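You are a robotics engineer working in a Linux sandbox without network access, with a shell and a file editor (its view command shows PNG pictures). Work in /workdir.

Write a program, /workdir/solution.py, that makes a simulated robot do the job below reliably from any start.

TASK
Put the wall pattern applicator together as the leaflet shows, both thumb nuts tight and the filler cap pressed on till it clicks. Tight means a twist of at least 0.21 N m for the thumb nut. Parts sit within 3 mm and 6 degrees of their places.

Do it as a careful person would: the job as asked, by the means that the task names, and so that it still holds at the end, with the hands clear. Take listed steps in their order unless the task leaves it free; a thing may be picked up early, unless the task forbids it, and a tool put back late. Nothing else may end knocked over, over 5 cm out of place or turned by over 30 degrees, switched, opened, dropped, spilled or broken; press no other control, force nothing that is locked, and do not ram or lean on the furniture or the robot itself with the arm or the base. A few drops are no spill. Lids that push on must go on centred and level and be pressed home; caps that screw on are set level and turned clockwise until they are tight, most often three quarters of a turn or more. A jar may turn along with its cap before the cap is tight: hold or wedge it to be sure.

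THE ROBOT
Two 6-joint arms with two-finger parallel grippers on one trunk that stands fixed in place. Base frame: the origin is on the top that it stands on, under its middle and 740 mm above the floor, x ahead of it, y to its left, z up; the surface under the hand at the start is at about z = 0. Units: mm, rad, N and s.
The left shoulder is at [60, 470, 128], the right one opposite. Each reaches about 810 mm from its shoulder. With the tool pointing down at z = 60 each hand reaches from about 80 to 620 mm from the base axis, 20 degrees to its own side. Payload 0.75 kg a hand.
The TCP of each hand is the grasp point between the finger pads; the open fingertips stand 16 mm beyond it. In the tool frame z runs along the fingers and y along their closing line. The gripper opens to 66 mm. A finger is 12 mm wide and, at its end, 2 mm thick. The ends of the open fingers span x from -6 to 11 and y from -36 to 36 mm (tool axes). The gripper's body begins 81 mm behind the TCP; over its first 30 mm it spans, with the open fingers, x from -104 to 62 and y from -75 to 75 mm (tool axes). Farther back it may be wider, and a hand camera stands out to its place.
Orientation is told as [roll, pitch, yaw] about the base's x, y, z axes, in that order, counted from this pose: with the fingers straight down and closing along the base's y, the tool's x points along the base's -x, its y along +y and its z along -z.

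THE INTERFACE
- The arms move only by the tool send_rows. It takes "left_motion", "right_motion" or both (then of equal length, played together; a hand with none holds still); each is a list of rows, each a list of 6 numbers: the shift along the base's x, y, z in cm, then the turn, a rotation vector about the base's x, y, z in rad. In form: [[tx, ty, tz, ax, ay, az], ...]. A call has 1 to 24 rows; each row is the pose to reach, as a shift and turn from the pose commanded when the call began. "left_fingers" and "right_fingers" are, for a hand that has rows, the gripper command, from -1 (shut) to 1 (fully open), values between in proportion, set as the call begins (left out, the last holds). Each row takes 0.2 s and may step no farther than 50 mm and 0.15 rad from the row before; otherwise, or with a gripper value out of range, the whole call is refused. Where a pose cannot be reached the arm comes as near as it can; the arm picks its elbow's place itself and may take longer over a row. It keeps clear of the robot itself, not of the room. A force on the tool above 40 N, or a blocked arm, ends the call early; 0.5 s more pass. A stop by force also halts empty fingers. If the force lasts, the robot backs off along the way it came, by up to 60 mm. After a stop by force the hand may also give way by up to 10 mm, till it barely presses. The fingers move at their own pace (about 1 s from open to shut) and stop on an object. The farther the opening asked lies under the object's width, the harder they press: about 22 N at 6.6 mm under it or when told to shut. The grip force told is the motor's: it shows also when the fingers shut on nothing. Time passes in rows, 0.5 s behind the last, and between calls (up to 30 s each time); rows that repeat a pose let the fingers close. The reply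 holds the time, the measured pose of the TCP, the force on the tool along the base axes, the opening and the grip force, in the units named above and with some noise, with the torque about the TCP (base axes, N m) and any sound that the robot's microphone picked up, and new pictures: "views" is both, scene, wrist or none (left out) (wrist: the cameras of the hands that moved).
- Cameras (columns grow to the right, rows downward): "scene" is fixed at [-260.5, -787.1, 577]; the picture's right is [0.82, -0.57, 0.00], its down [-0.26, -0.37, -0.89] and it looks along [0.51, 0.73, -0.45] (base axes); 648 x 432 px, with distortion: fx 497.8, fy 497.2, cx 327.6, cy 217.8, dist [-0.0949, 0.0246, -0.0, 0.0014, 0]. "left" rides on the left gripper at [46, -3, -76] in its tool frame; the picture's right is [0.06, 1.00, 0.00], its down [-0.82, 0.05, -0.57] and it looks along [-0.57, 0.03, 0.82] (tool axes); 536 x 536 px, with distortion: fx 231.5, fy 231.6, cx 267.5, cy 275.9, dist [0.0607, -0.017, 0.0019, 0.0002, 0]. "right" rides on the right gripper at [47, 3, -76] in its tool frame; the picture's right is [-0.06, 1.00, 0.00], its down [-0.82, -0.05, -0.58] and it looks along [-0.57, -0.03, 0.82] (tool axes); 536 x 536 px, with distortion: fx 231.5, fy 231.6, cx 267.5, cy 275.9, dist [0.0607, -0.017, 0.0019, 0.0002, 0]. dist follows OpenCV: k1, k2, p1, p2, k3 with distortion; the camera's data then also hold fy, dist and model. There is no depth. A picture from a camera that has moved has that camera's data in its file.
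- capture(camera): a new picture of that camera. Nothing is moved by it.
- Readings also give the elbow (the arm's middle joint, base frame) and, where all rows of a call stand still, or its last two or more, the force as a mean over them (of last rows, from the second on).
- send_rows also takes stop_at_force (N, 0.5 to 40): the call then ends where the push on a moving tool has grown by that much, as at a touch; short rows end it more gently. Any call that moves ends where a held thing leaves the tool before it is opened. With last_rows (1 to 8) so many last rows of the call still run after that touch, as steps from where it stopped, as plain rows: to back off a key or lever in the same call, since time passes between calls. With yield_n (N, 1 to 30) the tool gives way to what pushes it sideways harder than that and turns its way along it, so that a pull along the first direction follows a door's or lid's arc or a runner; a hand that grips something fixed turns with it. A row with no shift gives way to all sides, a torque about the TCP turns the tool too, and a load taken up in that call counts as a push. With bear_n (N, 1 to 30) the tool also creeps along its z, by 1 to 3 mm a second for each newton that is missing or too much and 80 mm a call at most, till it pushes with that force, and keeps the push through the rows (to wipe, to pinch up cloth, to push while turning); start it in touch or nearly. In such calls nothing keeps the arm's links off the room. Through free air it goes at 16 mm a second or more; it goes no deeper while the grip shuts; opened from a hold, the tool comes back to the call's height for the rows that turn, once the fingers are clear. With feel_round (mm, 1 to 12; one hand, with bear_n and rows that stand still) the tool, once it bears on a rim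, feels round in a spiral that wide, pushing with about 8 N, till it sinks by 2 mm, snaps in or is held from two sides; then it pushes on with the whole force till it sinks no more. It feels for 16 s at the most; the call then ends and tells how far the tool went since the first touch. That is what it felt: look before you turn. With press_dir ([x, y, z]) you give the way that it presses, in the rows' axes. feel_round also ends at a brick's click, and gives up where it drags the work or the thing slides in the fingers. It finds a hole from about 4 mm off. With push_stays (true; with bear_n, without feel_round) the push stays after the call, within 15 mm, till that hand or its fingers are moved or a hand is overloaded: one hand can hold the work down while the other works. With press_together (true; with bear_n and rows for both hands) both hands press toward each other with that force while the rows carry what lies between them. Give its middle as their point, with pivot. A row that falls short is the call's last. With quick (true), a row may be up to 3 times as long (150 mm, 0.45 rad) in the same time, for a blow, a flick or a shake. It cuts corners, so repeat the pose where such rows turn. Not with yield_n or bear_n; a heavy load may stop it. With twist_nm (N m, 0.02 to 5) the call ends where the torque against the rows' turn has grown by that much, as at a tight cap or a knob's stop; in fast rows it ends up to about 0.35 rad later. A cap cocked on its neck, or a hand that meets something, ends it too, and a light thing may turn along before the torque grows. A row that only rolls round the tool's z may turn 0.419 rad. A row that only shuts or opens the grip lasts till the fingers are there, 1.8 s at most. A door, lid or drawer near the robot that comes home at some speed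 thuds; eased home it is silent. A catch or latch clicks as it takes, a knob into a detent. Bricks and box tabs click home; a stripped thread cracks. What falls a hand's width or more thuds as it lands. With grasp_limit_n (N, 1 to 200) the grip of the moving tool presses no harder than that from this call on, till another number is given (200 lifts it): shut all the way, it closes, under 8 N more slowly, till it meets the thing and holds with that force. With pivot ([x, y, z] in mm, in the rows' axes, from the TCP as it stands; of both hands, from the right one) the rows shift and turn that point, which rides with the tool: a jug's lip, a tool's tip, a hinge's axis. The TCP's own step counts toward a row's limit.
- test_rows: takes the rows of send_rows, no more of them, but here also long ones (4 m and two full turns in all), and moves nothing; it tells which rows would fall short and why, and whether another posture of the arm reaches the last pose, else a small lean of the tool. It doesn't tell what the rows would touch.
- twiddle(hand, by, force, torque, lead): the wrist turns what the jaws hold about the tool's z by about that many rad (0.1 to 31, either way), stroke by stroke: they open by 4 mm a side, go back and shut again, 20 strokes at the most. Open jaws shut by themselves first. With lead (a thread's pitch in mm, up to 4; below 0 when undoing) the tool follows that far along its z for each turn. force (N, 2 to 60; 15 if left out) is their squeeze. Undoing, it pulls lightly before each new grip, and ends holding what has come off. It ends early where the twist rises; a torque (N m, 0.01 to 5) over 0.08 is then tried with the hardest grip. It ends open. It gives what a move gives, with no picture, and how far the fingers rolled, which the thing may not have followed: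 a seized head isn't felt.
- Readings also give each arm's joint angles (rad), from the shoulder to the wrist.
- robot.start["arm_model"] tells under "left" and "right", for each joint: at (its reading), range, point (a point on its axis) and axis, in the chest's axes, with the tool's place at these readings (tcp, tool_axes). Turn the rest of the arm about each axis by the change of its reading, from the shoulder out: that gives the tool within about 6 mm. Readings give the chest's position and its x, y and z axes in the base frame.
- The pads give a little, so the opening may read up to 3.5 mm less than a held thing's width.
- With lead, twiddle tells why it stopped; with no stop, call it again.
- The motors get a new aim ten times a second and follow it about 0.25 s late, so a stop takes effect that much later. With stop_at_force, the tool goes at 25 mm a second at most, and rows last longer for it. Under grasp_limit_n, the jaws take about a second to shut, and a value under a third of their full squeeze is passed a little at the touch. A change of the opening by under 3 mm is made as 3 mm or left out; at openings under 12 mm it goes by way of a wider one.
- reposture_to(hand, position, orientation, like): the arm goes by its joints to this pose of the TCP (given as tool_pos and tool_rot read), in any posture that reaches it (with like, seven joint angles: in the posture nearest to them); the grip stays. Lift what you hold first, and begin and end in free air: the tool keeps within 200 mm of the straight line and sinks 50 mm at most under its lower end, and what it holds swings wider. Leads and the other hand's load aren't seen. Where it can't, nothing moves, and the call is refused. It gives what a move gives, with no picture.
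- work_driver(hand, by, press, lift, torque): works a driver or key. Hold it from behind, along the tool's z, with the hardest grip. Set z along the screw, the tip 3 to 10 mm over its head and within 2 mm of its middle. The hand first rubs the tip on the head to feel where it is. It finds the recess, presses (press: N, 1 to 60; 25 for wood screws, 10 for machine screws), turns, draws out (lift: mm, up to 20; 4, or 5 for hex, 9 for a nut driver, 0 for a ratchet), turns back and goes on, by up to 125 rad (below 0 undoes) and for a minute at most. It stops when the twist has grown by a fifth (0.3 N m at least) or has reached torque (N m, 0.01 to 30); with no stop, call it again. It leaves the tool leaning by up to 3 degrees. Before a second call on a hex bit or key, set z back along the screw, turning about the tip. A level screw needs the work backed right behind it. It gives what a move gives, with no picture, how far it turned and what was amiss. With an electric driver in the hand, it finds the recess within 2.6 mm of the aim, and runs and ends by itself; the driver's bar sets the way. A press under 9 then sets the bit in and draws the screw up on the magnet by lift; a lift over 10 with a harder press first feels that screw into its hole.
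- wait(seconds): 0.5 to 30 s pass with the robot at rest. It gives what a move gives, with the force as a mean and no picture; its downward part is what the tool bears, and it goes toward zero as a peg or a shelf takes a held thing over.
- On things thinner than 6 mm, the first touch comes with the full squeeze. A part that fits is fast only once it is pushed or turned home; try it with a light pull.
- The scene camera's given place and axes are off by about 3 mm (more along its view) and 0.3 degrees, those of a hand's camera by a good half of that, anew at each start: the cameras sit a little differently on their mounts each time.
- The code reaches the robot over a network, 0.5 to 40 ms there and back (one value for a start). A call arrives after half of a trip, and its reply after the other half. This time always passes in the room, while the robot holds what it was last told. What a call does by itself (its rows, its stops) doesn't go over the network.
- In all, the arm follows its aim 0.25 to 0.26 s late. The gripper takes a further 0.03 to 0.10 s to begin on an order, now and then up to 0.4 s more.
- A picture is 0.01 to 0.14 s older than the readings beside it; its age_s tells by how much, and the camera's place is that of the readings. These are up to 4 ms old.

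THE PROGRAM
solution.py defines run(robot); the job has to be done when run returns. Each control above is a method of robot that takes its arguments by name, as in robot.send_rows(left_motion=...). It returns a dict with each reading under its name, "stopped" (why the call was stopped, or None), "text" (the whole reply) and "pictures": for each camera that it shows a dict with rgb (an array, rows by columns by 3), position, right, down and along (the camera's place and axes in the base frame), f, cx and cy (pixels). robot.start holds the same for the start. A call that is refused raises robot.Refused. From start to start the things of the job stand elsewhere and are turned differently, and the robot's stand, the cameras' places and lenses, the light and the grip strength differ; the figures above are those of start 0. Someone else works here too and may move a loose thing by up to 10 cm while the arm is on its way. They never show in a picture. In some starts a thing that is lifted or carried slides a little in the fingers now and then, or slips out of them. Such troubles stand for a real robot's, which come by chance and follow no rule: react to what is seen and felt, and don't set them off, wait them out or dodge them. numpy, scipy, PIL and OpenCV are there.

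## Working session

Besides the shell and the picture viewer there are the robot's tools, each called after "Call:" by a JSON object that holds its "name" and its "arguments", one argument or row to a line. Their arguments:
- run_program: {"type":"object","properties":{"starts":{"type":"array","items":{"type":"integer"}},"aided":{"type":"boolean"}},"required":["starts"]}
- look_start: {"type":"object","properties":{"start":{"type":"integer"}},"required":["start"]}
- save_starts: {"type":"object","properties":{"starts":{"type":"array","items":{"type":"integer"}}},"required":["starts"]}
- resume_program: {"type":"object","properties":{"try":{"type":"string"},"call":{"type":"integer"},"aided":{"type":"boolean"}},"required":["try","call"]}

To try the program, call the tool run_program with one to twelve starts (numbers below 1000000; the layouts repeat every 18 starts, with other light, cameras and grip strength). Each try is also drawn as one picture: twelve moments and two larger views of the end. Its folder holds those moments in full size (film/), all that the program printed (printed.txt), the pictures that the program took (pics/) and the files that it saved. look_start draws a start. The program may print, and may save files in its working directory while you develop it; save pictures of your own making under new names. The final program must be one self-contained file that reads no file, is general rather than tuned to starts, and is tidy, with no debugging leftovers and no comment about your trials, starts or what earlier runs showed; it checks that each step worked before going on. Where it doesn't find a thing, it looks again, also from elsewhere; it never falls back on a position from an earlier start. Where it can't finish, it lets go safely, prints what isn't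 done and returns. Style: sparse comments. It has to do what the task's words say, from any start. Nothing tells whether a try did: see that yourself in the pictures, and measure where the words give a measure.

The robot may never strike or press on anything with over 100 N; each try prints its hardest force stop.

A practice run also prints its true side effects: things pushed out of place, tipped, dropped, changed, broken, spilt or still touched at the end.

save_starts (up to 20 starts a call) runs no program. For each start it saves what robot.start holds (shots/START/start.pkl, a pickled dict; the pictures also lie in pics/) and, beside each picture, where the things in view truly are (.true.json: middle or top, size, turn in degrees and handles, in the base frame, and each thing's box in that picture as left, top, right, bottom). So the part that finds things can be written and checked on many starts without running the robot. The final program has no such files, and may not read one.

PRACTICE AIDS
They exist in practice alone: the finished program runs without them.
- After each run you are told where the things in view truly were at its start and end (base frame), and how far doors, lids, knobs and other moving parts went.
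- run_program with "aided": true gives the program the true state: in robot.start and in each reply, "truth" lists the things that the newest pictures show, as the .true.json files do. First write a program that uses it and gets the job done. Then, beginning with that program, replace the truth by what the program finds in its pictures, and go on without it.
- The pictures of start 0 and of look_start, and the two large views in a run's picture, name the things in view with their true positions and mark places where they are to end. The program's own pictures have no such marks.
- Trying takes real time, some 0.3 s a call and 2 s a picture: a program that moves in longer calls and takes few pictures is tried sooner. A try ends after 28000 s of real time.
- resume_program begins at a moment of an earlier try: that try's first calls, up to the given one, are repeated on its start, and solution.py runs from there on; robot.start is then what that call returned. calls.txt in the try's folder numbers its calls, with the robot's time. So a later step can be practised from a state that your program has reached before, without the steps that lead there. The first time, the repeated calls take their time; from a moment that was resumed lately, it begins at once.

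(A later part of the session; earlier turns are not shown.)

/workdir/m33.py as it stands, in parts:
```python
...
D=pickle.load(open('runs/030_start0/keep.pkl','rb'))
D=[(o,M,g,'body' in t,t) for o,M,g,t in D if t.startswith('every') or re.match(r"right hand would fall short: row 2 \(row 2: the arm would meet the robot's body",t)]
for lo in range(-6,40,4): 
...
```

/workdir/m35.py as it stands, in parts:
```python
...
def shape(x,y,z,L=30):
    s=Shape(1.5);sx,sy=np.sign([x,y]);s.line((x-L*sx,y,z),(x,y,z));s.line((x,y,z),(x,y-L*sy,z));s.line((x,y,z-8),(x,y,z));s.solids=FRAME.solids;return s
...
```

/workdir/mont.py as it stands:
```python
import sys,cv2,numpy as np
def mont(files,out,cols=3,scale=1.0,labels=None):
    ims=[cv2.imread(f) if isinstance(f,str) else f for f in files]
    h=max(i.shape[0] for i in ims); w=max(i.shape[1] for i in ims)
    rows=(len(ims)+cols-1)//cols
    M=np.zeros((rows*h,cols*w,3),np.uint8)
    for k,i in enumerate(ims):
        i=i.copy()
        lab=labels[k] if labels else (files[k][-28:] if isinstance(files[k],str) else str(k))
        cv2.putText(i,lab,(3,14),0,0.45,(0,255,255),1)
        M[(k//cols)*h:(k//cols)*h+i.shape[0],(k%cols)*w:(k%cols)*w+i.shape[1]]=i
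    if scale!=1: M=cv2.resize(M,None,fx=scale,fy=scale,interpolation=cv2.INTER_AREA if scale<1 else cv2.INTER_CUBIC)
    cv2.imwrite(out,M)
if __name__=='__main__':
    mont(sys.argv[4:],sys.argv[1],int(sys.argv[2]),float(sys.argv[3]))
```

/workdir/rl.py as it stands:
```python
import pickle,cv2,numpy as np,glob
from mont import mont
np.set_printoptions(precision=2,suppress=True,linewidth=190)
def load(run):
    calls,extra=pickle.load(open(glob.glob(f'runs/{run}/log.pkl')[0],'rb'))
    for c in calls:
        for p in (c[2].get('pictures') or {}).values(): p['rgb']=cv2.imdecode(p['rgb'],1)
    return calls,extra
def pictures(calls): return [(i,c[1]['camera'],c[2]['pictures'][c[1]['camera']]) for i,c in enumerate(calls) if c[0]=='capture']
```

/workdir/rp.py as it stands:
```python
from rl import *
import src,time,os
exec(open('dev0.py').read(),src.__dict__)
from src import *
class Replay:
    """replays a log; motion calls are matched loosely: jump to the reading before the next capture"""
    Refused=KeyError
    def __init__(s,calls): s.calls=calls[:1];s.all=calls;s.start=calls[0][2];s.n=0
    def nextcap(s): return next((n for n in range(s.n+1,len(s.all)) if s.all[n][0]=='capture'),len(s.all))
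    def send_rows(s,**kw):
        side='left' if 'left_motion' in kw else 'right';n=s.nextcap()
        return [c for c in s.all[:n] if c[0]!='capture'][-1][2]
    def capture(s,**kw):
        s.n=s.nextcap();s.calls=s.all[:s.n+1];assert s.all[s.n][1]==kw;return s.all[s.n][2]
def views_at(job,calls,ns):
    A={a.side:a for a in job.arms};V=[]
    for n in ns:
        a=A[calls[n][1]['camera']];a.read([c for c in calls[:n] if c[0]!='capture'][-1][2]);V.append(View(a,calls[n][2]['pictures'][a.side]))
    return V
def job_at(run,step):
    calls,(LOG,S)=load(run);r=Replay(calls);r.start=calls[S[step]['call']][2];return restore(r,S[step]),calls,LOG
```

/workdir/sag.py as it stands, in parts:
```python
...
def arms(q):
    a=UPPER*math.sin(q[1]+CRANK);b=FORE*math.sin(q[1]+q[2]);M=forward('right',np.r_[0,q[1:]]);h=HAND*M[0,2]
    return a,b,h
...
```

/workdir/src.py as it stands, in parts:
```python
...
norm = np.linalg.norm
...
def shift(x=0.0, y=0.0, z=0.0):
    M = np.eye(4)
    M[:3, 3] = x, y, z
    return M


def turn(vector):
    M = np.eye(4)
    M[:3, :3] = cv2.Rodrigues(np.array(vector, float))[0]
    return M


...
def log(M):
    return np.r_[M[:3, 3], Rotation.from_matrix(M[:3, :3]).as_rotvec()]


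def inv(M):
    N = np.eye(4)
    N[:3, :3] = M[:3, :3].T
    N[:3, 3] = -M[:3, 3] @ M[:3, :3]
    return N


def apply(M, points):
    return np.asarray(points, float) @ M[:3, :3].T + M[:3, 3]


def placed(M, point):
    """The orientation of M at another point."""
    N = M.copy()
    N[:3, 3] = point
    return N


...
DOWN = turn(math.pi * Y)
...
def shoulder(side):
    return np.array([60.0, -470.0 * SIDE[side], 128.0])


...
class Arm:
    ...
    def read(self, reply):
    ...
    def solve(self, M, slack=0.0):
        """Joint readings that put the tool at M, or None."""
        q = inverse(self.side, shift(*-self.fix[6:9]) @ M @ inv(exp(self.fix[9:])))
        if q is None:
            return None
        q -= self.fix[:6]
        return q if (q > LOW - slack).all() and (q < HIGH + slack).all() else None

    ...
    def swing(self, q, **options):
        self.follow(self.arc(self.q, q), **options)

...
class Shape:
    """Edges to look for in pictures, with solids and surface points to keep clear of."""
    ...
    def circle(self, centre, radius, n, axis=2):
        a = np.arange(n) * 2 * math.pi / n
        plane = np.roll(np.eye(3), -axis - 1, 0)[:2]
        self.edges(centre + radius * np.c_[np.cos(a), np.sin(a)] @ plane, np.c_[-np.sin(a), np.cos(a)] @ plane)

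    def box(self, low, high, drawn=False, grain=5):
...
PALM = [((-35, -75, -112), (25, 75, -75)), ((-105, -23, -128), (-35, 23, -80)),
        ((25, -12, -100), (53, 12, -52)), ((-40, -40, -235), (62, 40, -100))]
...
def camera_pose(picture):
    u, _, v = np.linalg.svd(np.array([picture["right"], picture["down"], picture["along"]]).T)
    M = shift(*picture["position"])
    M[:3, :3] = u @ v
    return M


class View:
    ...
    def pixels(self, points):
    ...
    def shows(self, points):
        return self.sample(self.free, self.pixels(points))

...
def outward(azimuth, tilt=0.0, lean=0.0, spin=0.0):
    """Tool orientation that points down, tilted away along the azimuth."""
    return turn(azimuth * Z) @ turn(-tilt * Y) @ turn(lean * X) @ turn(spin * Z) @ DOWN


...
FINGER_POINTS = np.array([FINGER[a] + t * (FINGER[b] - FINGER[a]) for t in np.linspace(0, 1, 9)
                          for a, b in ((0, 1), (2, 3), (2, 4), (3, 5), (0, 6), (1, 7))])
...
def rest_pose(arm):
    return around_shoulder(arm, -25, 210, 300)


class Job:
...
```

```bash
cd /workdir; awk '$1>=71 && $1<=293' runs/032_start259/log.txt | grep -E " (found|last|TROUBLE|STEP|FAILED|DROP|seen|truth) " | sed 's/  */ /g' | cut -c1-150 | head -40; python3 - <<'E'
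from rl import *
calls,_=load('032_start259')
print([(n,c[1]['camera']) for n,c in enumerate(calls) if c[0]=='capture' and 88<n<100 or c[0]=='capture' and 290<n<302])
ns=[n for n in range(88,99) if calls[n][0]=='capture'][:2]+[n for n in range(293,302) if calls[n][0]=='capture'][:1]
ims=[calls[n][2]['pictures'][calls[n][1]['camera']]['rgb'][:,:,::-1].copy() for n in ns]
mont(ims,'v/a.png',3)
E
```

```text
71 found sponge roller 0.86 [392.65 424.4 40.1 ] [ 0. -0.01 1. ] sponge roller [390.0, 425.0, 40.0] yaw -90.0 tilt 9
71 found pattern roller 0.72 [302.85 423.98 40.06] [-0. -0. 1.] pattern roller [300.0, 425.0, 40.0] yaw -90.0 tilt 9
71 found scoop roller 0.81 [212.46 424.45 40.56] [-0. -0. 1.] scoop roller [210.0, 425.0, 40.0] yaw -90.0 tilt 9
71 found wiper stand 1.06 [ 409.77 -160.09 10. ] [-0. -0.01 1. ] None
71 found wiper 0.79 [ 358.99 -208.91 4.64] [ 0.99 -0.01 0.14] paint wiper [360.0, -207.0, 5.0] yaw -88.0 tilt 81
71 found keeper bar 1.12 [ 80.2 -84.34 5.06] [-0. -0. 1.] keeper bar [80.0, -85.0, 5.0] yaw -103.0 tilt 0
71 found keeper bar 0.96 [ 103.32 -214.81 5.02] [-0. 0. 1.] keeper bar [105.0, -215.0, 5.0] yaw 173.0 tilt 0
71 found filler cap 1.08 [ 234.93 -145.17 7.99] [0. 0. 1.] filler cap [236.0, -145.0, 8.0] yaw -99.0 tilt 0
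71 found thumb nut 1.05 [ 260.74 -233.85 8. ] [-0. -0. 1.] thumb nut [262.0, -234.0, 8.0] yaw 12.0 tilt 0
71 found thumb nut 0.96 [609. -17.59 8.02] [ 0. -0. 1.] thumb nut [608.0, -14.0, 8.0] yaw 52.0 tilt 0
71 found bearing block 0.90 [459.08 -37.18 13. ] [-0. -0. 1.] bearing block [459.0, -34.0, 13.0] yaw -96.0 tilt 0
71 found bearing block 0.86 [252.01 -83.1 13.01] [ 0. -0. 1.] bearing block [253.0, -86.0, 13.0] yaw 177.0 tilt 0
71 found bearing block 0.85 [113.48 42.91 13.01] [-0. -0. 1.] bearing block [115.0, 42.0, 13.0] yaw -134.0 tilt 0
71 found bearing block 0.84 [ 55.74 149.92 13. ] [-0. 0. 1.] bearing block [57.0, 150.0, 13.0] yaw -20.0 tilt 0
71 found bearing block 0.81 [113.94 -5.71 12.99] [0. 0. 1.] bearing block [115.0, -5.0, 13.0] yaw -57.0 tilt 0
71 found bearing block 0.79 [129.13 176.1 13.02] [-0. 0. 1.] bearing block [132.0, 176.0, 13.0] yaw 97.0 tilt 0
71 STEP 0 bearing block t 126.70
75 last [0.89 0.88] [-0.15 -0.05 0.39] [132.79 176.81 0.62] bearing block [132.0, 176.0, 13.0] yaw 97.0 tilt 0
88 DROP bearing block [320.91 239.45 78.37]
89 TROUBLE bearing block dropped for the test
98 found bearing block 0.99 [272.5 2.14 58.06] [0. 0. 1.] None
102 last [0.43 0.62] [ 0.18 -0. 0.07] [265.82 3.76 9.35] None
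102 TROUBLE bearing block it is not where it was
113 found bearing block 0.76 [ 80.77 146.52 31.02] [-0. 1. 0.] None
118 last [0.56 0.35] [-0.34 -0.01 0. ] [ 71.8 149.02 27.23] bearing block [57.0, 150.0, 13.0] yaw -20.0 tilt 0
118 TROUBLE bearing block it is not where it was
128 found bearing block 0.72 [240.95 -70.93 33.99] [-1. 0. -0.] None
134 last [0.7 0.75] [ 0.12 -0.02 -0.02] [253.1 -70.9 20.02] bearing block [253.0, -86.0, 13.0] yaw 177.0 tilt 0
162 last [0.51 0.85] [ 0.04 -0.02 0.09] [223.55 -47. 11.76] bearing block [215.0, -35.0, 10.0] yaw 30.0 tilt 90
192 last [0.98 0.98] [0. 0.01 0.05] [128.6 174.11 12.65] bearing block [115.0, 178.0, 10.0] yaw 68.0 tilt 90
220 last [0.97 0.95] [-0.2 0.1 0.34] [121.29 138.7 24.31] bearing block [121.0, 138.0, 13.0] yaw -120.0 tilt 180
223 last [1.] [ 0.01 -0. -0.01] [121.93 139.5 26.72] bearing block [121.0, 138.0, 13.0] yaw -120.0 tilt 180
257 last [0.83 0.6 ] [-0.06 0.01 -0.03] [293.24 -86.6 9.1 ] bearing block [307.0, -85.0, 7.0] yaw -180.0 tilt 90
285 last [0.83 0.92] [-0.04 -0.05 0.02] [220.9 -35.52 0.94] bearing block [221.0, -36.0, 13.0] yaw -149.0 tilt 0
[(93, 'left'), (95, 'left'), (98, 'left'), (297, 'left')]
```

View /workdir/v/a.png

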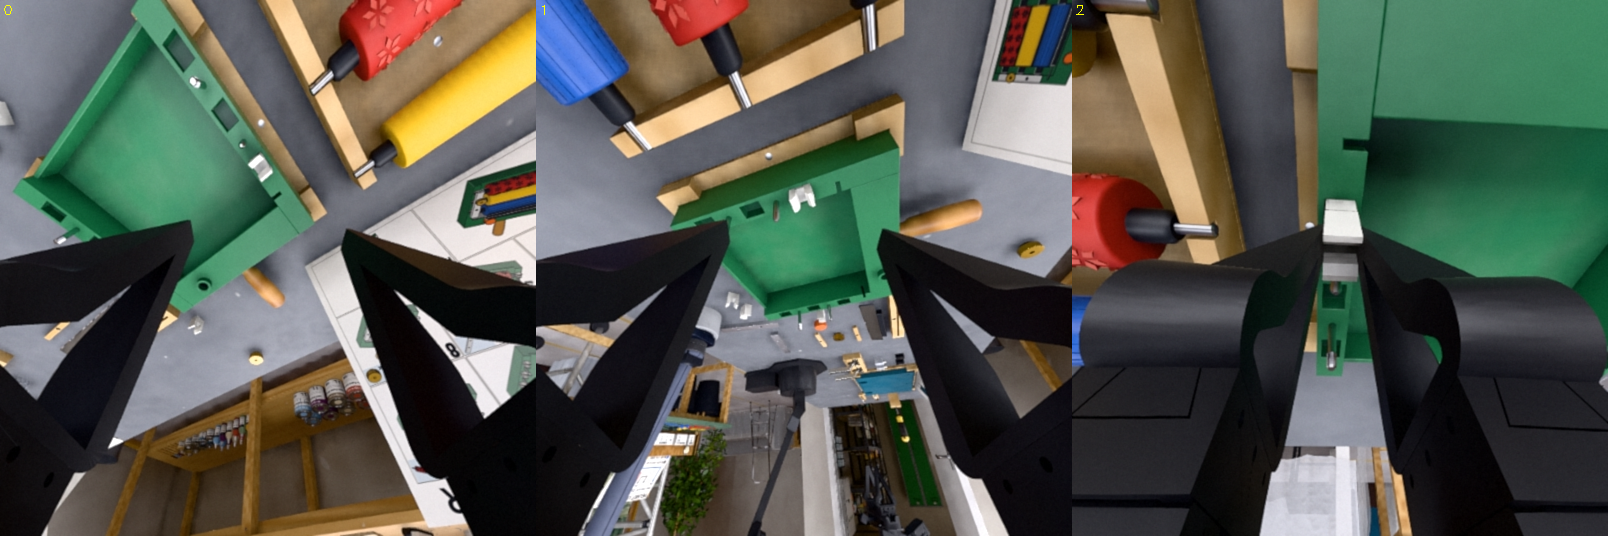

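```bash
cd /workdir; cat /tmp/bash_jobs.1000/fcb6cba59812/std*; cat > sk3.py <<'E'
from sk import *
KN={k.name:k for k in vars(src).values() if isinstance(k,Kind)}
for f in sorted(glob.glob('v/cand_*.pkl')):
    seen=set()
    for e in pickle.load(open(f,'rb')):
        if len(e['truth'])!=1: continue
        t=e['truth'][0];key=tuple(np.round(np.array(t['centre'])/15));k=KN[e['kind']]
        if key in seen: continue
        seen.add(key)
        for r in e['rows']: m=apply(r['pose'],k.shape.middle);r['m']=m;r['ok']=norm((m-t['centre'])[:2])<(25 if k.long else 15) and abs(m[2]-t['centre'][2])<25
        good=[r for r in e['rows'] if r['ok']];bad=[r for r in e['rows'] if not r['ok']]
        g=max(good,key=lambda r:r['score']+.25*r['merit'],default=None);b=max(bad,key=lambda r:r['score']+.25*r['merit'],default=None)
        s=lambda r:'none' if r is None else 'L%d r%d m%.2f s%.2f'%(r['lift'],r['rank'],r['merit'],r['score'])
        print(e['run'][:3],e['run'][-3:],e['n'],k.name[:9],len(e['ns']),[int(v) for v in t['centre']],t['tilt'],'d%s'%(None if e['centre'] is None else int(norm((e['centre']-t['centre'])[:2]))),'|',s(g),'| bad',s(b),None if b is None else b['m'].astype(int))
E
python3 sk3.py
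```

```text
real	13m10.750s
user	22m58.171s
sys	0m4.787s
v/seek_032_start261.pkl
v/seek_032_start260.pkl
v/seek_032_start262.pkl
029 234 252 bearing b 3 [540, -313, 13] 0 d84 | L0 r0 m0.83 s0.83 | bad L45 r0 m0.85 s0.54 [ 399 -477   52]
029 235 95 bearing b 2 [157, 86, 7] 90 d48 | L0 r0 m0.77 s0.79 | bad L24 r0 m0.92 s0.67 [ 293 -207   36]
029 235 286 bearing b 3 [66, 9, 10] 90 d103 | L0 r0 m0.56 s0.77 | bad L80 r3 m0.49 s0.63 [255 -46  93]
029 235 631 wiper 3 [561, -295, 5] 81 d11 | L0 r0 m0.90 s0.71 | bad L60 r2 m0.52 s0.48 [562 -33  64]
029 235 739 keeper ba 3 [152, 142, 5] 180 d22 | L0 r0 m0.91 s0.87 | bad L80 r5 m0.25 s0.81 [373  59  88]
029 235 846 thumb nut 3 [159, 99, 14] 90 d11 | L0 r0 m0.80 s0.65 | bad L45 r0 m0.39 s0.60 [ 395 -136   55]
029 235 894 thumb nut 2 [124, 3, 11] 42 d10 | L0 r0 m0.88 s0.82 | bad L80 r0 m0.65 s0.53 [ 155 -225   90]
029 237 177 bearing b 2 [125, -15, 10] 90 d67 | L0 r0 m0.72 s0.83 | bad L0 r2 m0.71 s0.82 [  19 -190   13]
029 237 659 thumb nut 2 [28, -101, 8] 0 d9 | L0 r0 m0.86 s0.88 | bad L10 r5 m0.08 s0.89 [-193 -157   24]
029 238 238 bearing b 2 [135, 83, 7] 90 d76 | L0 r0 m0.66 s0.71 | bad L10 r0 m0.71 s0.69 [  81 -209   22]
029 238 597 thumb nut 2 [137, 88, 11] 42 d13 | L0 r0 m0.96 s0.81 | bad L80 r4 m0.27 s0.44 [278 137  90]
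029 238 863 filler ca 2 [198, 28, 8] 180 d35 | L0 r0 m0.72 s0.88 | bad L10 r1 m0.14 s0.58 [277 -52  24]
029 238 929 filler ca 3 [168, -116, 14] 97 d11 | L0 r0 m0.88 s0.65 | bad L60 r3 m0.07 s0.49 [219  46  74]
029 239 403 wiper 3 [461, -210, 28] 4 d5 | none | bad L45 r2 m0.41 s0.41 [576  15  49]
029 240 125 bearing b 2 [45, -47, 10] 90 d76 | L0 r1 m0.65 s0.81 | bad L60 r0 m0.78 s0.53 [  78 -171   70]
029 240 912 bearing b 3 [126, 70, 7] 90 d118 | L0 r0 m0.58 s0.79 | bad L0 r5 m0.30 s0.54 [-92 -16  12]
029 240 1030 bearing b 3 [114, -102, 7] 90 d44 | L0 r0 m0.70 s0.76 | bad L0 r1 m0.57 s0.69 [ 140 -282   12]
029 240 1229 wiper 3 [563, -170, 5] 81 d8 | L0 r0 m0.56 s0.81 | bad L0 r1 m0.35 s0.57 [ 569 -216    4]
029 240 1303 wiper 3 [354, 31, 71] 5 d5 | none | bad L0 r0 m0.21 s0.38 [492 151   4]
029 241 100 bearing b 3 [80, 114, 7] 90 d34 | L0 r0 m0.65 s0.73 | bad L10 r0 m0.73 s0.73 [ 55 150  22]
029 241 222 bearing b 1 [32, 99, 13] 0 d107 | L0 r1 m0.70 s0.74 | bad L24 r1 m0.76 s0.70 [ 38 -41  33]
029 241 246 bearing b 2 [136, -78, 12] 90 d46 | L0 r1 m0.55 s0.59 | bad L10 r0 m0.86 s0.88 [249 -86  22]
029 241 864 thumb nut 3 [290, -49, 8] 0 d19 | L0 r0 m0.88 s0.87 | bad L0 r5 m0.15 s0.84 [ 260 -234    7]
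029 242 170 bearing b 2 [163, 52, 13] 0 d58 | L0 r0 m0.70 s0.92 | bad L45 r3 m0.46 s0.68 [ 17 -40  55]
029 242 276 bearing b 3 [361, -374, 7] 90 d134 | L0 r0 m0.72 s0.81 | bad L0 r1 m0.48 s0.82 [ 338 -383   12]
029 242 405 bearing b 3 [211, -138, 7] 90 d56 | L0 r0 m0.65 s0.78 | bad L80 r0 m0.81 s0.57 [ 126 -116   90]
029 242 669 keeper ba 3 [79, 121, 5] 0 d75 | L0 r0 m0.89 s0.79 | bad L60 r2 m0.34 s0.60 [312 185  65]
029 242 813 thumb nut 2 [156, -42, 8] 0 d16 | L0 r0 m0.89 s0.90 | bad L10 r0 m0.92 s0.58 [ 152 -157   17]
029 242 839 thumb nut 2 [114, -33, 8] 180 d74 | L0 r0 m0.52 s0.74 | bad L60 r5 m0.31 s0.75 [-41 -21  74]
029 242 989 thumb nut 3 [157, -74, 8] 0 d16 | L0 r0 m0.81 s0.87 | bad L24 r3 m0.32 s0.52 [400 -54  38]
029 243 94 bearing b 1 [145, 28, 7] 90 d29 | L0 r1 m0.66 s0.76 | bad L10 r0 m0.82 s0.72 [ 98 -81  19]
029 243 255 bearing b 2 [121, 36, 10] 90 d84 | L10 r0 m0.72 s0.69 | bad L80 r2 m0.53 s0.50 [260  13  90]
029 243 365 bearing b 3 [144, -58, 7] 90 d141 | L0 r0 m0.63 s0.67 | bad L0 r5 m0.34 s0.81 [  -1 -312   13]
029 243 694 keeper ba 3 [83, -144, 5] 0 d7 | L0 r0 m0.91 s0.91 | bad L60 r2 m0.28 s0.74 [ 299 -184   70]
029 243 845 thumb nut 3 [251, -411, 8] 0 d11 | L0 r0 m0.89 s0.87 | bad L0 r1 m0.30 s0.68 [ 348 -207   10]
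031 245 223 bearing b 3 [613, -175, 13] 0 d87 | L0 r0 m0.77 s0.72 | bad L24 r0 m0.64 s0.71 [ 783 -167   36]
031 249 85 bearing b 3 [173, 24, 13] 0 d97 | L0 r1 m0.69 s0.82 | bad L24 r0 m0.68 s0.68 [319 -71  36]
031 249 484 bearing b 3 [98, -205, 7] 90 d188 | L0 r0 m0.66 s0.78 | bad L10 r0 m0.64 s0.63 [ 391 -204   22]
031 249 509 bearing b 3 [68, -259, 7] 90 d55 | L0 r0 m0.71 s0.71 | bad L80 r0 m0.66 s0.53 [ 270 -355   90]
032 249 290 bearing b 2 [159, 20, 7] 90 d50 | L0 r0 m0.67 s0.82 | bad L24 r1 m0.52 s0.59 [-36 -79  37]
032 249 495 pattern r 21 [350, 374, 40] 81 dNone | L10 r0 m0.46 s0.75 | bad L10 r1 m0.34 s0.40 [354 418  35]
032 249 623 pattern r 21 [262, 99, 54] 22 dNone | L10 r0 m0.39 s0.58 | bad L60 r1 m0.26 s0.36 [264  72  85]
032 249 792 keeper ba 2 [189, -30, 5] 0 d63 | L0 r0 m0.83 s0.89 | bad L80 r0 m0.47 s0.66 [  18 -116   88]
032 249 844 keeper ba 3 [374, -427, 5] 180 d29 | L0 r0 m0.97 s0.83 | bad L0 r1 m0.65 s0.40 [ 622 -631    8]
032 249 889 thumb nut 1 [136, -52, 8] 0 d68 | L0 r0 m0.89 s0.88 | bad L10 r1 m0.51 s0.73 [263 -75  17]
032 254 206 bearing b 3 [403, -196, 13] 0 d21 | L0 r0 m0.77 s0.81 | bad L0 r1 m0.71 s0.83 [ 145 -196   13]
032 254 231 bearing b 3 [390, -177, 13] 0 d5 | L0 r0 m0.76 s0.83 | bad L0 r1 m0.62 s0.82 [ 146 -196   13]
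032 254 262 bearing b 3 [367, -127, 57] 0 d7 | none | bad L0 r1 m0.51 s0.84 [ 292 -362   13]
032 255 796 filler ca 3 [165, -320, 8] 180 d60 | L0 r0 m0.89 s0.90 | bad L45 r0 m0.48 s0.33 [ 167 -329   53]
032 255 845 filler ca 3 [158, -271, 14] 97 d94 | L0 r0 m0.86 s0.55 | bad L80 r5 m0.07 s0.85 [184  63  94]
032 256 225 bearing b 3 [218, -251, 13] 0 d19 | L0 r0 m0.79 s0.78 | bad L10 r0 m0.90 s0.62 [  84 -215   22]
032 256 366 pattern r 21 [349, 375, 40] 117 dNone | L10 r0 m0.45 s0.76 | bad L60 r0 m0.27 s0.42 [332 384 102]
032 256 498 wiper 21 [400, 79, 63] 4 dNone | none | bad L45 r0 m0.53 s0.51 [ 565 -653   49]
032 256 786 keeper ba 3 [378, -297, 12] 6 d34 | L8 r1 m0.57 s0.70 | bad L8 r0 m0.79 s0.68 [ 260 -380   12]
032 256 810 keeper ba 3 [396, -362, 5] 0 d69 | L0 r0 m0.85 s0.87 | bad L10 r1 m0.64 s0.69 [ 258 -380   14]
032 256 1008 thumb nut 3 [513, -292, 14] 90 d11 | L0 r0 m0.80 s0.80 | bad L80 r0 m0.29 s0.67 [342 -44  90]
032 256 1138 filler ca 3 [435, 30, 66] 0 d12 | L60 r0 m0.61 s0.82 | bad L0 r2 m0.13 s0.85 [452  24  14]
032 257 145 bearing b 2 [143, -98, 10] 90 d48 | L0 r0 m0.78 s0.88 | bad L10 r2 m0.64 s0.50 [ 127 -141   16]
032 257 322 bearing b 3 [138, -43, 7] 90 d454 | none | bad L80 r0 m0.65 s0.58 [378 -44  89]
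032 257 499 bearing b 3 [264, -26, 57] 0 d8 | L60 r3 m0.47 s0.54 | bad L60 r0 m0.54 s0.67 [485 105  69]
032 257 764 pattern r 21 [356, 330, 52] 49 dNone | L15 r0 m0.43 s0.52 | bad L45 r2 m0.16 s0.32 [298 279  78]
032 257 933 keeper ba 3 [99, -187, 5] 0 d22 | L0 r0 m0.94 s0.91 | bad L0 r1 m0.48 s0.42 [ -75 -175    8]
032 257 1131 thumb nut 21 [289, 187, 94] 0 dNone | L80 r2 m0.32 s0.70 | bad L10 r0 m0.71 s0.78 [ 193 -311   17]
032 258 389 sponge ro 21 [265, 29, 61] 9 dNone | L45 r1 m0.27 s0.70 | bad L24 r5 m0.14 s0.47 [257 343  57]
032 258 713 keeper ba 3 [94, 124, 5] 0 d3 | L0 r0 m0.94 s0.83 | bad L80 r0 m0.38 s0.66 [-60 -64  89]
032 258 739 keeper ba 3 [239, 121, 81] 90 d25 | L80 r1 m0.36 s0.69 | bad L80 r3 m0.27 s0.58 [172 -49  88]
032 258 969 thumb nut 3 [379, -314, 8] 0 d62 | L0 r0 m0.66 s0.83 | bad L24 r4 m0.09 s0.61 [402 -37  38]
032 259 98 bearing b 3 [317, 237, 57] 0 d6 | none | bad L45 r3 m0.60 s0.84 [272   0  57]
032 260 96 bearing b 2 [371, 119, 24] 0 d187 | L0 r5 m0.33 s0.47 | bad L24 r4 m0.49 s0.90 [  86 -218   33]
032 260 982 keeper ba 3 [131, -25, 5] 0 d128 | L0 r0 m0.93 s0.83 | bad L45 r5 m0.36 s0.76 [ 438 -201   53]
032 260 1227 filler ca 3 [426, 13, 68] 20 d26 | L60 r0 m0.62 s0.62 | bad L10 r0 m0.20 s0.82 [467  26  24]
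032 261 505 keeper ba 3 [328, -230, 13] 95 d85 | L0 r0 m0.44 s0.79 | bad L8 r1 m0.30 s0.69 [ 349 -244   17]
032 261 559 keeper ba 3 [240, -164, 81] 59 d24 | L80 r1 m0.35 s0.50 | bad L24 r5 m0.18 s0.59 [ 388 -310   28]
032 262 96 bearing b 3 [375, 0, 18] 90 d142 | L10 r3 m0.45 s0.82 | bad L10 r2 m0.52 s0.75 [ 323 -113   22]
032 262 660 sponge ro 3 [441, 375, 40] 37 d7 | L15 r0 m0.43 s0.77 | bad L10 r4 m0.23 s0.45 [296 356  35]
032 262 685 sponge ro 3 [369, 96, 50] 148 d56 | L15 r0 m0.30 s0.67 | bad L45 r3 m0.20 s0.53 [294 316  86]
032 262 764 scoop rol 3 [260, 375, 40] 27 d8 | L15 r0 m0.60 s0.71 | bad L45 r0 m0.46 s0.35 [244 374  70]
032 262 1061 thumb nut 21 [2264, -2513, -729] 42 dNone | none | bad L60 r0 m0.32 s0.70 [146 600  74]
```

```bash
cd /workdir; cat > m36.py <<'E'
import glob,pickle,re,numpy as np,os
for d in sorted(glob.glob('runs/0[23]*')):
    if not os.path.exists(d+'/log.txt'): continue
    L=[l for l in open(d+'/log.txt').read().split('\n')];hits=[i for i,l in enumerate(L) if 'TROUBLE' in l and ('slipped' in l or 'left the tool' in l)]
    if not hits: continue
    calls,_=pickle.load(open(d+'/log.pkl','rb'))
    for i in hits:
        n=int(L[i].split()[0]);g=max([int(l.split()[0]) for l in L[:i] if ' gripped ' in l],default=0)
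        k=max(j for j in range(n+1) if calls[j][0]=='send_rows');side='left' if 'left_motion' in calls[k][1] else 'right'
        p=np.array(calls[k][2][side+'_tool_pos']);p0=np.array(calls[g][2][side+'_tool_pos'])
        print(d[5:],n,' '.join(L[i].split()[2:4]),'calls',n-g,'dt %.1f'%(calls[k][2]['t']-calls[g][2]['t']),'moved',(p-p0).round().astype(int),str(calls[k][2]['stopped'])[:22])
E
python3 m36.py 2>&1 | tail -50
```

```text
024_start1 626 thumb nut calls 5 dt 6.5 moved [-4  6 39] stopped in row 4 (left
024_start1 784 thumb nut calls 99 dt 171.8 moved [125 238  87] stopped in row 6 (righ
024_start1 800 thumb nut calls 2 dt 4.1 moved [ 1 -2 29] stopped in row 9 (righ
024_start1 843 thumb nut calls 2 dt 4.3 moved [-6 -7 24] stopped in row 11 (rig
024_start1 871 in empty_hands calls 5 dt 9.1 moved [-125   24   34] stopped in row 8 (left
024_start1 893 thumb nut calls 2 dt 4.3 moved [  7 -23  24] stopped in row 10 (rig
024_start16 540 in empty_hands calls 3 dt 2.4 moved [-1  0  0] stopped in row 1 (righ
024_start16 541 in empty_hands calls 4 dt 3.1 moved [-12   8   2] None
024_start16 867 thumb nut calls 5 dt 7.0 moved [-1  8 23] stopped in row 4 (left
024_start16 1127 thumb nut calls 58 dt 115.9 moved [120 102  89] stopped in row 6 (left
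024_start16 1143 thumb nut calls 2 dt 5.5 moved [-8  3 24] stopped in row 15 (lef
024_start16 1207 in empty_hands calls 4 dt 5.8 moved [   6 -103   67] stopped in row 6 (left
024_start16 1231 thumb nut calls 2 dt 3.6 moved [ -4 -83  32] stopped in row 8 (left
024_start16 1261 in empty_hands calls 5 dt 8.8 moved [ -36 -140   47] stopped in row 10 (lef
024_start3 450 keeper bar calls 2 dt 3.4 moved [-2 -1 91] stopped in row 4 (left
024_start3 632 thumb nut calls 63 dt 132.7 moved [196 286  86] stopped in row 7 (left
024_start3 648 thumb nut calls 2 dt 4.7 moved [-8  8 23] stopped in row 11 (lef
024_start3 674 thumb nut calls 5 dt 6.8 moved [-4  4 32] stopped in row 5 (left
024_start9 381 wiper it calls 2 dt 2.8 moved [ 1  1 90] stopped in row 4 (righ
024_start9 802 thumb nut calls 5 dt 6.4 moved [10 12 41] stopped in row 3 (left
024_start9 829 thumb nut calls 5 dt 7.2 moved [ 1  8 28] stopped in row 5 (left
024_start9 1024 thumb nut calls 1 dt 1.9 moved [ 1  2 25] stopped in row 5 (righ
028_start219 653 thumb nut calls 49 dt 151.6 moved [-107  185   74] stopped in row 1 (righ
028_start220 289 pattern roller calls 1 dt 2.0 moved [-8 -1 29] stopped in row 5 (left
028_start221 544 thumb nut calls 1 dt 1.3 moved [ 1  1 26] stopped in row 5 (righ
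028_start223 283 pattern roller calls 1 dt 2.0 moved [-8 -2 29] stopped in row 5 (left
028_start225 237 bearing block calls 2 dt 4.8 moved [202 136 108] stopped in row 13 (rig
028_start225 429 wiper it calls 2 dt 3.1 moved [ -6  15 107] stopped in row 5 (righ
028_start225 533 keeper bar calls 2 dt 3.4 moved [ 12  39 110] stopped in row 7 (righ
029_start235 622 wiper it calls 2 dt 3.0 moved [ -2  -2 101] stopped in row 5 (righ
029_start235 837 thumb nut calls 1 dt 1.6 moved [ 0 -1 25] stopped in row 5 (left
029_start237 168 bearing block calls 2 dt 3.9 moved [ -1   2 100] stopped in row 5 (left
029_start237 648 thumb nut calls 2 dt 3.4 moved [  7  14 103] stopped in row 5 (left
029_start239 394 wiper it calls 1 dt 1.4 moved [ 0  0 25] stopped in row 5 (righ
029_start242 267 bearing block calls 2 dt 4.1 moved [ 23  82 121] stopped in row 8 (righ
029_start242 804 thumb nut calls 2 dt 3.1 moved [  4   6 100] stopped in row 5 (left
029_start242 830 thumb nut calls 2 dt 3.6 moved [ 19  15 107] stopped in row 5 (left
029_start243 836 thumb nut calls 2 dt 3.0 moved [ 0  0 95] stopped in row 4 (righ
031_start249 475 bearing block calls 2 dt 3.9 moved [ 31  30 113] stopped in row 7 (righ
031_start249 499 bearing block calls 2 dt 4.7 moved [ 10 -27 108] stopped in row 13 (rig
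032_start249 281 bearing block calls 2 dt 2.9 moved [ 1  2 96] stopped in row 4 (righ
032_start249 447 pattern roller calls 1 dt 1.8 moved [-8 -3 30] stopped in row 5 (left
032_start249 509 pattern roller calls 1 dt 1.4 moved [ 8  0 26] stopped in row 5 (left
032_start249 835 keeper bar calls 1 dt 1.4 moved [ 0  0 27] stopped in row 5 (righ
032_start254 493 bearing block calls 2 dt 4.7 moved [ 27 199 110] stopped in row 10 (rig
032_start256 318 pattern roller calls 1 dt 1.9 moved [-8 -1 30] stopped in row 5 (left
032_start257 139 bearing block calls 2 dt 4.7 moved [ 39 -76  21] stopped in row 13 (rig
032_start259 720 bearing block calls 2 dt 3.0 moved [-1  3 93] stopped in row 4 (left
032_start262 651 sponge roller calls 1 dt 1.7 moved [ 0  0 25] stopped in row 5 (left
032_start262 755 scoop roller calls 1 dt 1.8 moved [11  0 26] stopped in row 5 (left
```

```bash
cd /workdir; cat dev_t.py | head -40; cat p/4_calib.py | sed -n 1,45p; cat build.py sub.py
```

```text
def run(robot):
    job = Job(robot); rng = np.random.default_rng(1); out = []
    for arm in job.arms: arm.swing(arm.solve(rest_pose(arm)), opening=66)
    arm = job.arms[1]
    arm.swing(arm.solve(placed(outward(1.2, 0.2), (170, -120, 150))))
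    for opening in 66, 30:
        arm.grip(opening); n = 0
        while n < 450:
            a = rng.uniform(-2.0, 0.9); r = rng.uniform(55, 150); z = rng.choice([rng.uniform(10, 30), rng.uniform(30, 130)])
            t = rng.uniform(0, 0.95); d = rng.uniform(0, 6.28)
            M = placed(turn(t * np.array([math.cos(d), math.sin(d), 0])) @ turn(rng.uniform(0, 6.28) * Z) @ DOWN, (r * math.cos(a), r * math.sin(a), z))
            if arm.solve(M, -0.1) is None: continue
            g = room(M, opening, ROBOT, -np.inf)
            if not -6 < g < 40: continue
            n += 1; S = arm.command
            rows = [[float(v) for v in (*(P - S)[:3, 3] / 10, *log(P @ inv(S))[3:])] for P in (shift(60 * math.cos(a), 60 * math.sin(a), 40) @ M, M)]
            try: txt = robot.test_rows(right_motion=rows)['text']
            except robot.Refused as e: txt = 'REF ' + str(e)
            out.append((opening, M, g, txt))
    pickle.dump(out, open('keep.pkl', 'wb'))
    print(out[0][3][:300])


# ---------------------------------------------------------------- calibration

def heading(arm, point):
    x, y, _ = point - shoulder(arm.side)
    return math.atan2(y, x)


def outward(azimuth, tilt=0.0, lean=0.0, spin=0.0):
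    """Tool orientation that points down, tilted away along the azimuth."""
    return turn(azimuth * Z) @ turn(-tilt * Y) @ turn(lean * X) @ turn(spin * Z) @ DOWN


def around_shoulder(arm, azimuth, radius, z, tilt=0):
    a = SIDE[arm.side] * azimuth * DEG
    x, y, _ = shoulder(arm.side)
    return placed(outward(a, tilt * DEG), (x + radius * math.cos(a), y + radius * math.sin(a), z))


def viewpoint(arm, point, distance, tilt=0, lean=0, spin=0):
    """Joints that show the point above the fingertips, tilting farther as the reach needs it."""
    for more in range(0, 65, 5):
        R = outward(heading(arm, point), (tilt + more) * DEG, lean * DEG, spin * DEG)
        q = arm.solve(placed(R, point - R[:3, :3] @ (arm.mount[:3, 3] + distance * np.array([-0.15, 0, 0.99]))))
        if q is not None and q[2] > 0.65:
            return q
    return None


def find_mount(arm, views):
    """Finds how the camera sits on the hand from the fingers' outline."""
    blend = copy.copy(views[0])
    blend.rgb = np.mean([view.rgb for view in views], 0)
    guesses = [blend.pose @ shift(*offset) @ blend.back @ blend.tool
               for offset in itertools.product((-4, -2, 0, 2, 4), (-4, -2, 0, 2, 4), (-3, 3))]
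    found = best_fit(finger_shape(blend.width), guesses, [blend], [2, 2, 2, 0.002, 0.002, 0.002],
                     reaches=(6, 5, 3, 2), blinds=None, axes=blend.pose)
    if found.score > 0.5:
        arm.mount = inv(found.pose) @ blend.pose


def frame_outline(views):
    """Rough middle and turn (but for quarter turns) of the green frame."""
    x, y = np.meshgrid(np.arange(0, 800, 4.0), np.arange(-600, 600, 4.0))
import sys,glob
s=''.join(open(f).read() for f in sorted(glob.glob('p/*.py')))
open('src.py','w').write(s)
for f in sys.argv[1:]: s+=open(f).read()
open('solution.py','w').write(s)
compile(s,'solution.py','exec')
def sub(f,old,new):
    s=open(f).read();assert s.count(old)==1,(s.count(old),old);open(f,'w').write(s.replace(old,new))
```

View /workdir/start0/pics/000_scene.png

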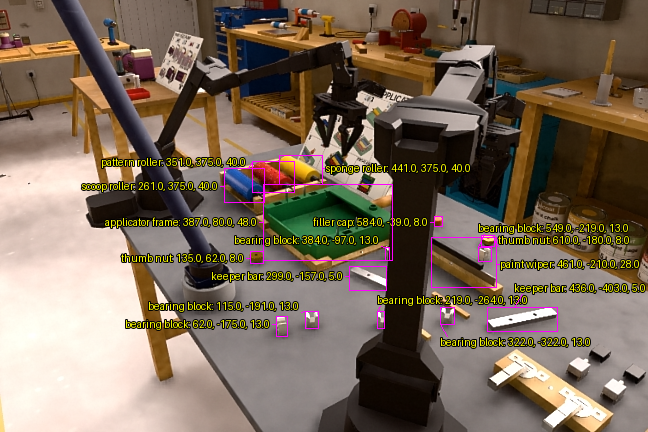

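```bash
cd /workdir; python3 - <<'E'
from rl import *
import json
from src import camera_pose
def plane(p,px):
    K=np.array([[p['f'],0,p['cx']],[0,p['fy'],p['cy']],[0,0,1.]]);M=camera_pose(p)
    r=np.c_[cv2.undistortPoints(np.array(px,float).reshape(-1,1,2),K,np.array(p['dist'],float))[:,0],np.ones(len(px))]@M[:3,:3].T
    n=np.cross(r[0],r[1]);n/=np.linalg.norm(n);return n,n@M[:3,3]
calls,_=load('032_start254');w=calls[291][2]['pictures']['right']
import pickle
s=json.load(open('start0/pics/000_scene.json'));print({k:v for k,v in s.items() if k in('f','position')})
a=plane(s,[(197,240),(56,4)]);b=plane(w,[(234,350),(245,515)])
d=np.cross(a[0],b[0]);d/=d[2];print(d)
for z in 40,128,300: print(z,np.linalg.solve([a[0],b[0],[0,0,1]],[a[1],b[1],z]))
E
```

```text
{'position': [-260.5, -787.1, 577.0], 'f': 497.8}
[-0.37 -0.    1.  ]
40 [ 28.91 -16.03  40.  ]
128 [ -3.97 -16.34 128.  ]
300 [-68.23 -16.96 300.  ]
```

```bash
cd /workdir; cat > dev_t.py <<'E'

def run(robot):
    job = Job(robot); rng = np.random.default_rng(1); out = []
    for arm in job.arms: arm.swing(arm.solve(rest_pose(arm)), opening=66)
    arm = job.arms[1]
    arm.swing(arm.solve(placed(outward(1.4, 0.2), (60, -220, 200))))
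    while len(out) < 700:
        z = rng.uniform(15, 330)
        t = rng.uniform(0, 0.8); d = rng.uniform(0, 6.28)
        M = placed(turn(t * np.array([math.cos(d), math.sin(d), 0])) @ turn(rng.uniform(0, 6.28) * Z) @ DOWN, (rng.uniform(-260, 120), rng.uniform(-200, 80), z))
        if arm.solve(M, -0.1) is None: continue
        S = arm.command
        rows = [[float(v) for v in (*(P - S)[:3, 3] / 10, *log(P @ inv(S))[3:])] for P in (M,)]
        try: txt = robot.test_rows(right_motion=rows)['text']
        except robot.Refused as e: txt = 'REF ' + str(e)
        out.append((M, arm.solve(M), S, txt))
    pickle.dump(out, open('keep.pkl', 'wb'))
    print(out[0][3][:300])
E
python3 build.py dev0.py dev_t.py
```

```text
(no output)
```

Call:
{"name": "run_program", "arguments": {
  "starts": [0],
  "aided": true
}}

```text
start 0: the program ran to its end; ended at 14 s after 703 calls; force stops 0; side effects: none; picture: runs/033_start0/film.png
truly, at the start (base frame, mm): bearing block middle [219.0, -264.0, 13.0], turned 48.0 degrees; bearing block middle [549.0, -219.0, 13.0], turned -92.0 degrees; bearing block middle [115.0, -191.0, 13.0], turned -117.0 degrees; bearing block middle [62.0, -175.0, 13.0], turned -22.0 degrees; bearing block middle [322.0, -322.0, 13.0], turned -143.0 degrees; bearing block middle [384.0, -97.0, 13.0], turned -116.0 degrees; pattern roller middle [351.0, 375.0, 40.0], turned -90.0 degrees; sponge roller middle [441.0, 375.0, 40.0], turned -90.0 degrees; scoop roller middle [261.0, 375.0, 40.0], turned -90.0 degrees; keeper bar middle [436.0, -403.0, 5.0], turned 70.0 degrees; keeper bar middle [299.0, -157.0, 5.0], turned -165.0 degrees; paint wiper middle [461.0, -210.0, 28.0], turned -90.0 degrees; thumb nut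 middle [610.0, -180.0, 8.0], turned 58.0 degrees; thumb nut middle [135.0, 62.0, 8.0], turned 88.0 degrees; filler cap middle [584.0, -39.0, 8.0], turned -50.0 degrees; applicator frame middle [387.0, 80.0, 48.0], turned -90.0 degrees
truly, at the end (base frame, mm): bearing block middle [219.0, -264.0, 13.0], turned 48.0 degrees; bearing block middle [115.0, -191.0, 13.0], turned -117.0 degrees; bearing block middle [62.0, -175.0, 13.0], turned -22.0 degrees; bearing block middle [322.0, -322.0, 13.0], turned -143.0 degrees; bearing block middle [384.0, -97.0, 13.0], turned -116.0 degrees; pattern roller middle [351.0, 375.0, 40.0], turned -90.0 degrees; sponge roller middle [441.0, 375.0, 40.0], turned -90.0 degrees; scoop roller middle [261.0, 375.0, 40.0], turned -90.0 degrees; keeper bar middle [436.0, -403.0, 5.0], turned 70.0 degrees; keeper bar middle [299.0, -157.0, 5.0], turned -165.0 degrees; paint wiper middle [461.0, -210.0, 28.0], turned -90.0 degrees; thumb nut middle [135.0, 62.0, 8.0], turned 88.0 degrees; filler cap middle [584.0, -39.0, 8.0], turned -50.0 degrees; concealed hinge middle [282.0, -493.0, 26.0], turned -90.0 degrees; applicator frame middle [387.0, 80.0, 48.0], turned -90.0 degrees
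every row is in reach
```

```bash
cd /workdir; cat > m37.py <<'E'
from rl import *
from src import *
import re,collections
D=pickle.load(open('runs/033_start0/keep.pkl','rb'))
print(collections.Counter(re.sub(r'[-\d.]+','#',t)[:150] for *_,t in D).most_common(6))
def pts(M,q):
    f=FINGER_POINTS+33*Y;P=[apply(M,np.r_[f,f*[1,-1,1]])]
    for lo,hi in PALM:
        s=Shape(1);s.box(lo,hi,grain=15);P.append(apply(M,s.cloud))
    return np.concatenate(P)
def links(q):
    e=shift(*shoulder('right'))@turn(q[0]*Z)@turn(q[1]*Y)@shift(59.5,0,300);w=e@turn(q[2]*Y)@shift(z=300)
    t=np.linspace(0,1,30)[:,None];return e[:3,3]*(1-t)+w[:3,3]*t
rows=[(pts(M,q),links(q),"robot's body" in t,M,t) for M,q,S,t in D if "robot's body" in t or 'every row' in t]
def dist(P,x0,k,top=900):
    a=np.array([x0,0,0.]);d=np.array([k,0,1.]);d/=norm(d);t=((P-a)@d).clip(0,top);return norm(P-a-t[:,None]*d,axis=1).min()
y=np.array([r[2] for r in rows]);print(len(y),y.mean())
best=[]
for x0 in range(-20,61,10):
  for k in np.arange(-0.55,0.01,0.05):
    h=np.array([dist(r[0],x0,k) for r in rows]);l=np.array([dist(r[1],x0,k) for r in rows])
    for rh in range(20,80,5):
      for rl in range(30,110,10): best.append((((((h<rh)|(l<rl))!=y)).sum(),x0,round(k,2),rh,rl,(((h<rh)|(l<rl))<y).sum()))
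for b in sorted(best)[:8]: print(b)
E
python3 m37.py
```

```text
[('every row is in reach', 435), ("right hand would fall short: row # (row #: the arm would meet the robot's body; short by # mm and # rad; no clear posture reaches the last pose from h", 193), ("right hand would fall short: row # (row #: the arm would meet the robot's body; short by # mm and # rad; another posture of the arm reaches the last p", 41), ('right hand would fall short: row # (row #: joint # at its end (# is at the shoulder); short by # mm and # rad; another posture of the arm reaches the ', 30), ('right hand would fall short: row # (row #: joint # at its end (# is at the shoulder); short by # mm and # rad; no clear posture reaches the last pose ', 1)]
669 0.34977578475336324
(np.int64(41), 30, np.float64(-0.4), 20, 80, np.int64(25))
(np.int64(41), 40, np.float64(-0.4), 20, 90, np.int64(20))
(np.int64(41), 50, np.float64(-0.45), 20, 80, np.int64(23))
(np.int64(42), 10, np.float64(-0.3), 20, 80, np.int64(28))
(np.int64(42), 20, np.float64(-0.35), 25, 80, np.int64(18))
(np.int64(42), 40, np.float64(-0.4), 20, 60, np.int64(26))
(np.int64(42), 40, np.float64(-0.4), 20, 70, np.int64(26))
(np.int64(42), 40, np.float64(-0.4), 20, 80, np.int64(25))
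```

```bash
cd /workdir; cat > m38.py <<'E'
from rp import *
ims=[]
for run in ['032_start254','032_start257','031_start249']:
    job,calls,LOG=job_at(run,0);ns=[n for n,c in enumerate(calls) if c[0]=='capture']
    sc=[]
    for n in ns:
        v=views_at(job,calls,[n])[0];P=np.array([(35-.38*z,0,z) for z in (20,60,120,200)])
        sc.append((v.shows(P).sum()*1000-norm(v.eye-P[1])+300*abs(math.sin(math.atan2(v.eye[1],v.eye[0]))),n))
    for _,n in sorted(sc)[-1:]+sorted(sc)[-6:-5]:
        v=views_at(job,calls,[n])[0];im=v.rgb[:,:,::-1].copy();print(run,n,v.eye)
        for x0,col in (0,(0,255,0)),(35,(0,0,255)):
            for p in v.pixels(np.array([(x0-.38*z,0,z) for z in range(0,400,20)])): cv2.circle(im,tuple(p.astype(int)),2,col,-1)
        ims.append(im)
mont(ims,'v/a.png',3)
E
python3 m38.py
```

```text
032_start254 569 [ 234.68 -288.19  251.42]
032_start254 8 [ 76.19 261.95 372.01]
032_start257 933 [ 218.74 -261.32  251.84]
032_start257 143 [131.18 -88.39 316.56]
031_start249 82 [240.42 195.7  251.45]
031_start249 8 [ 77.85 267.64 369.52]
```

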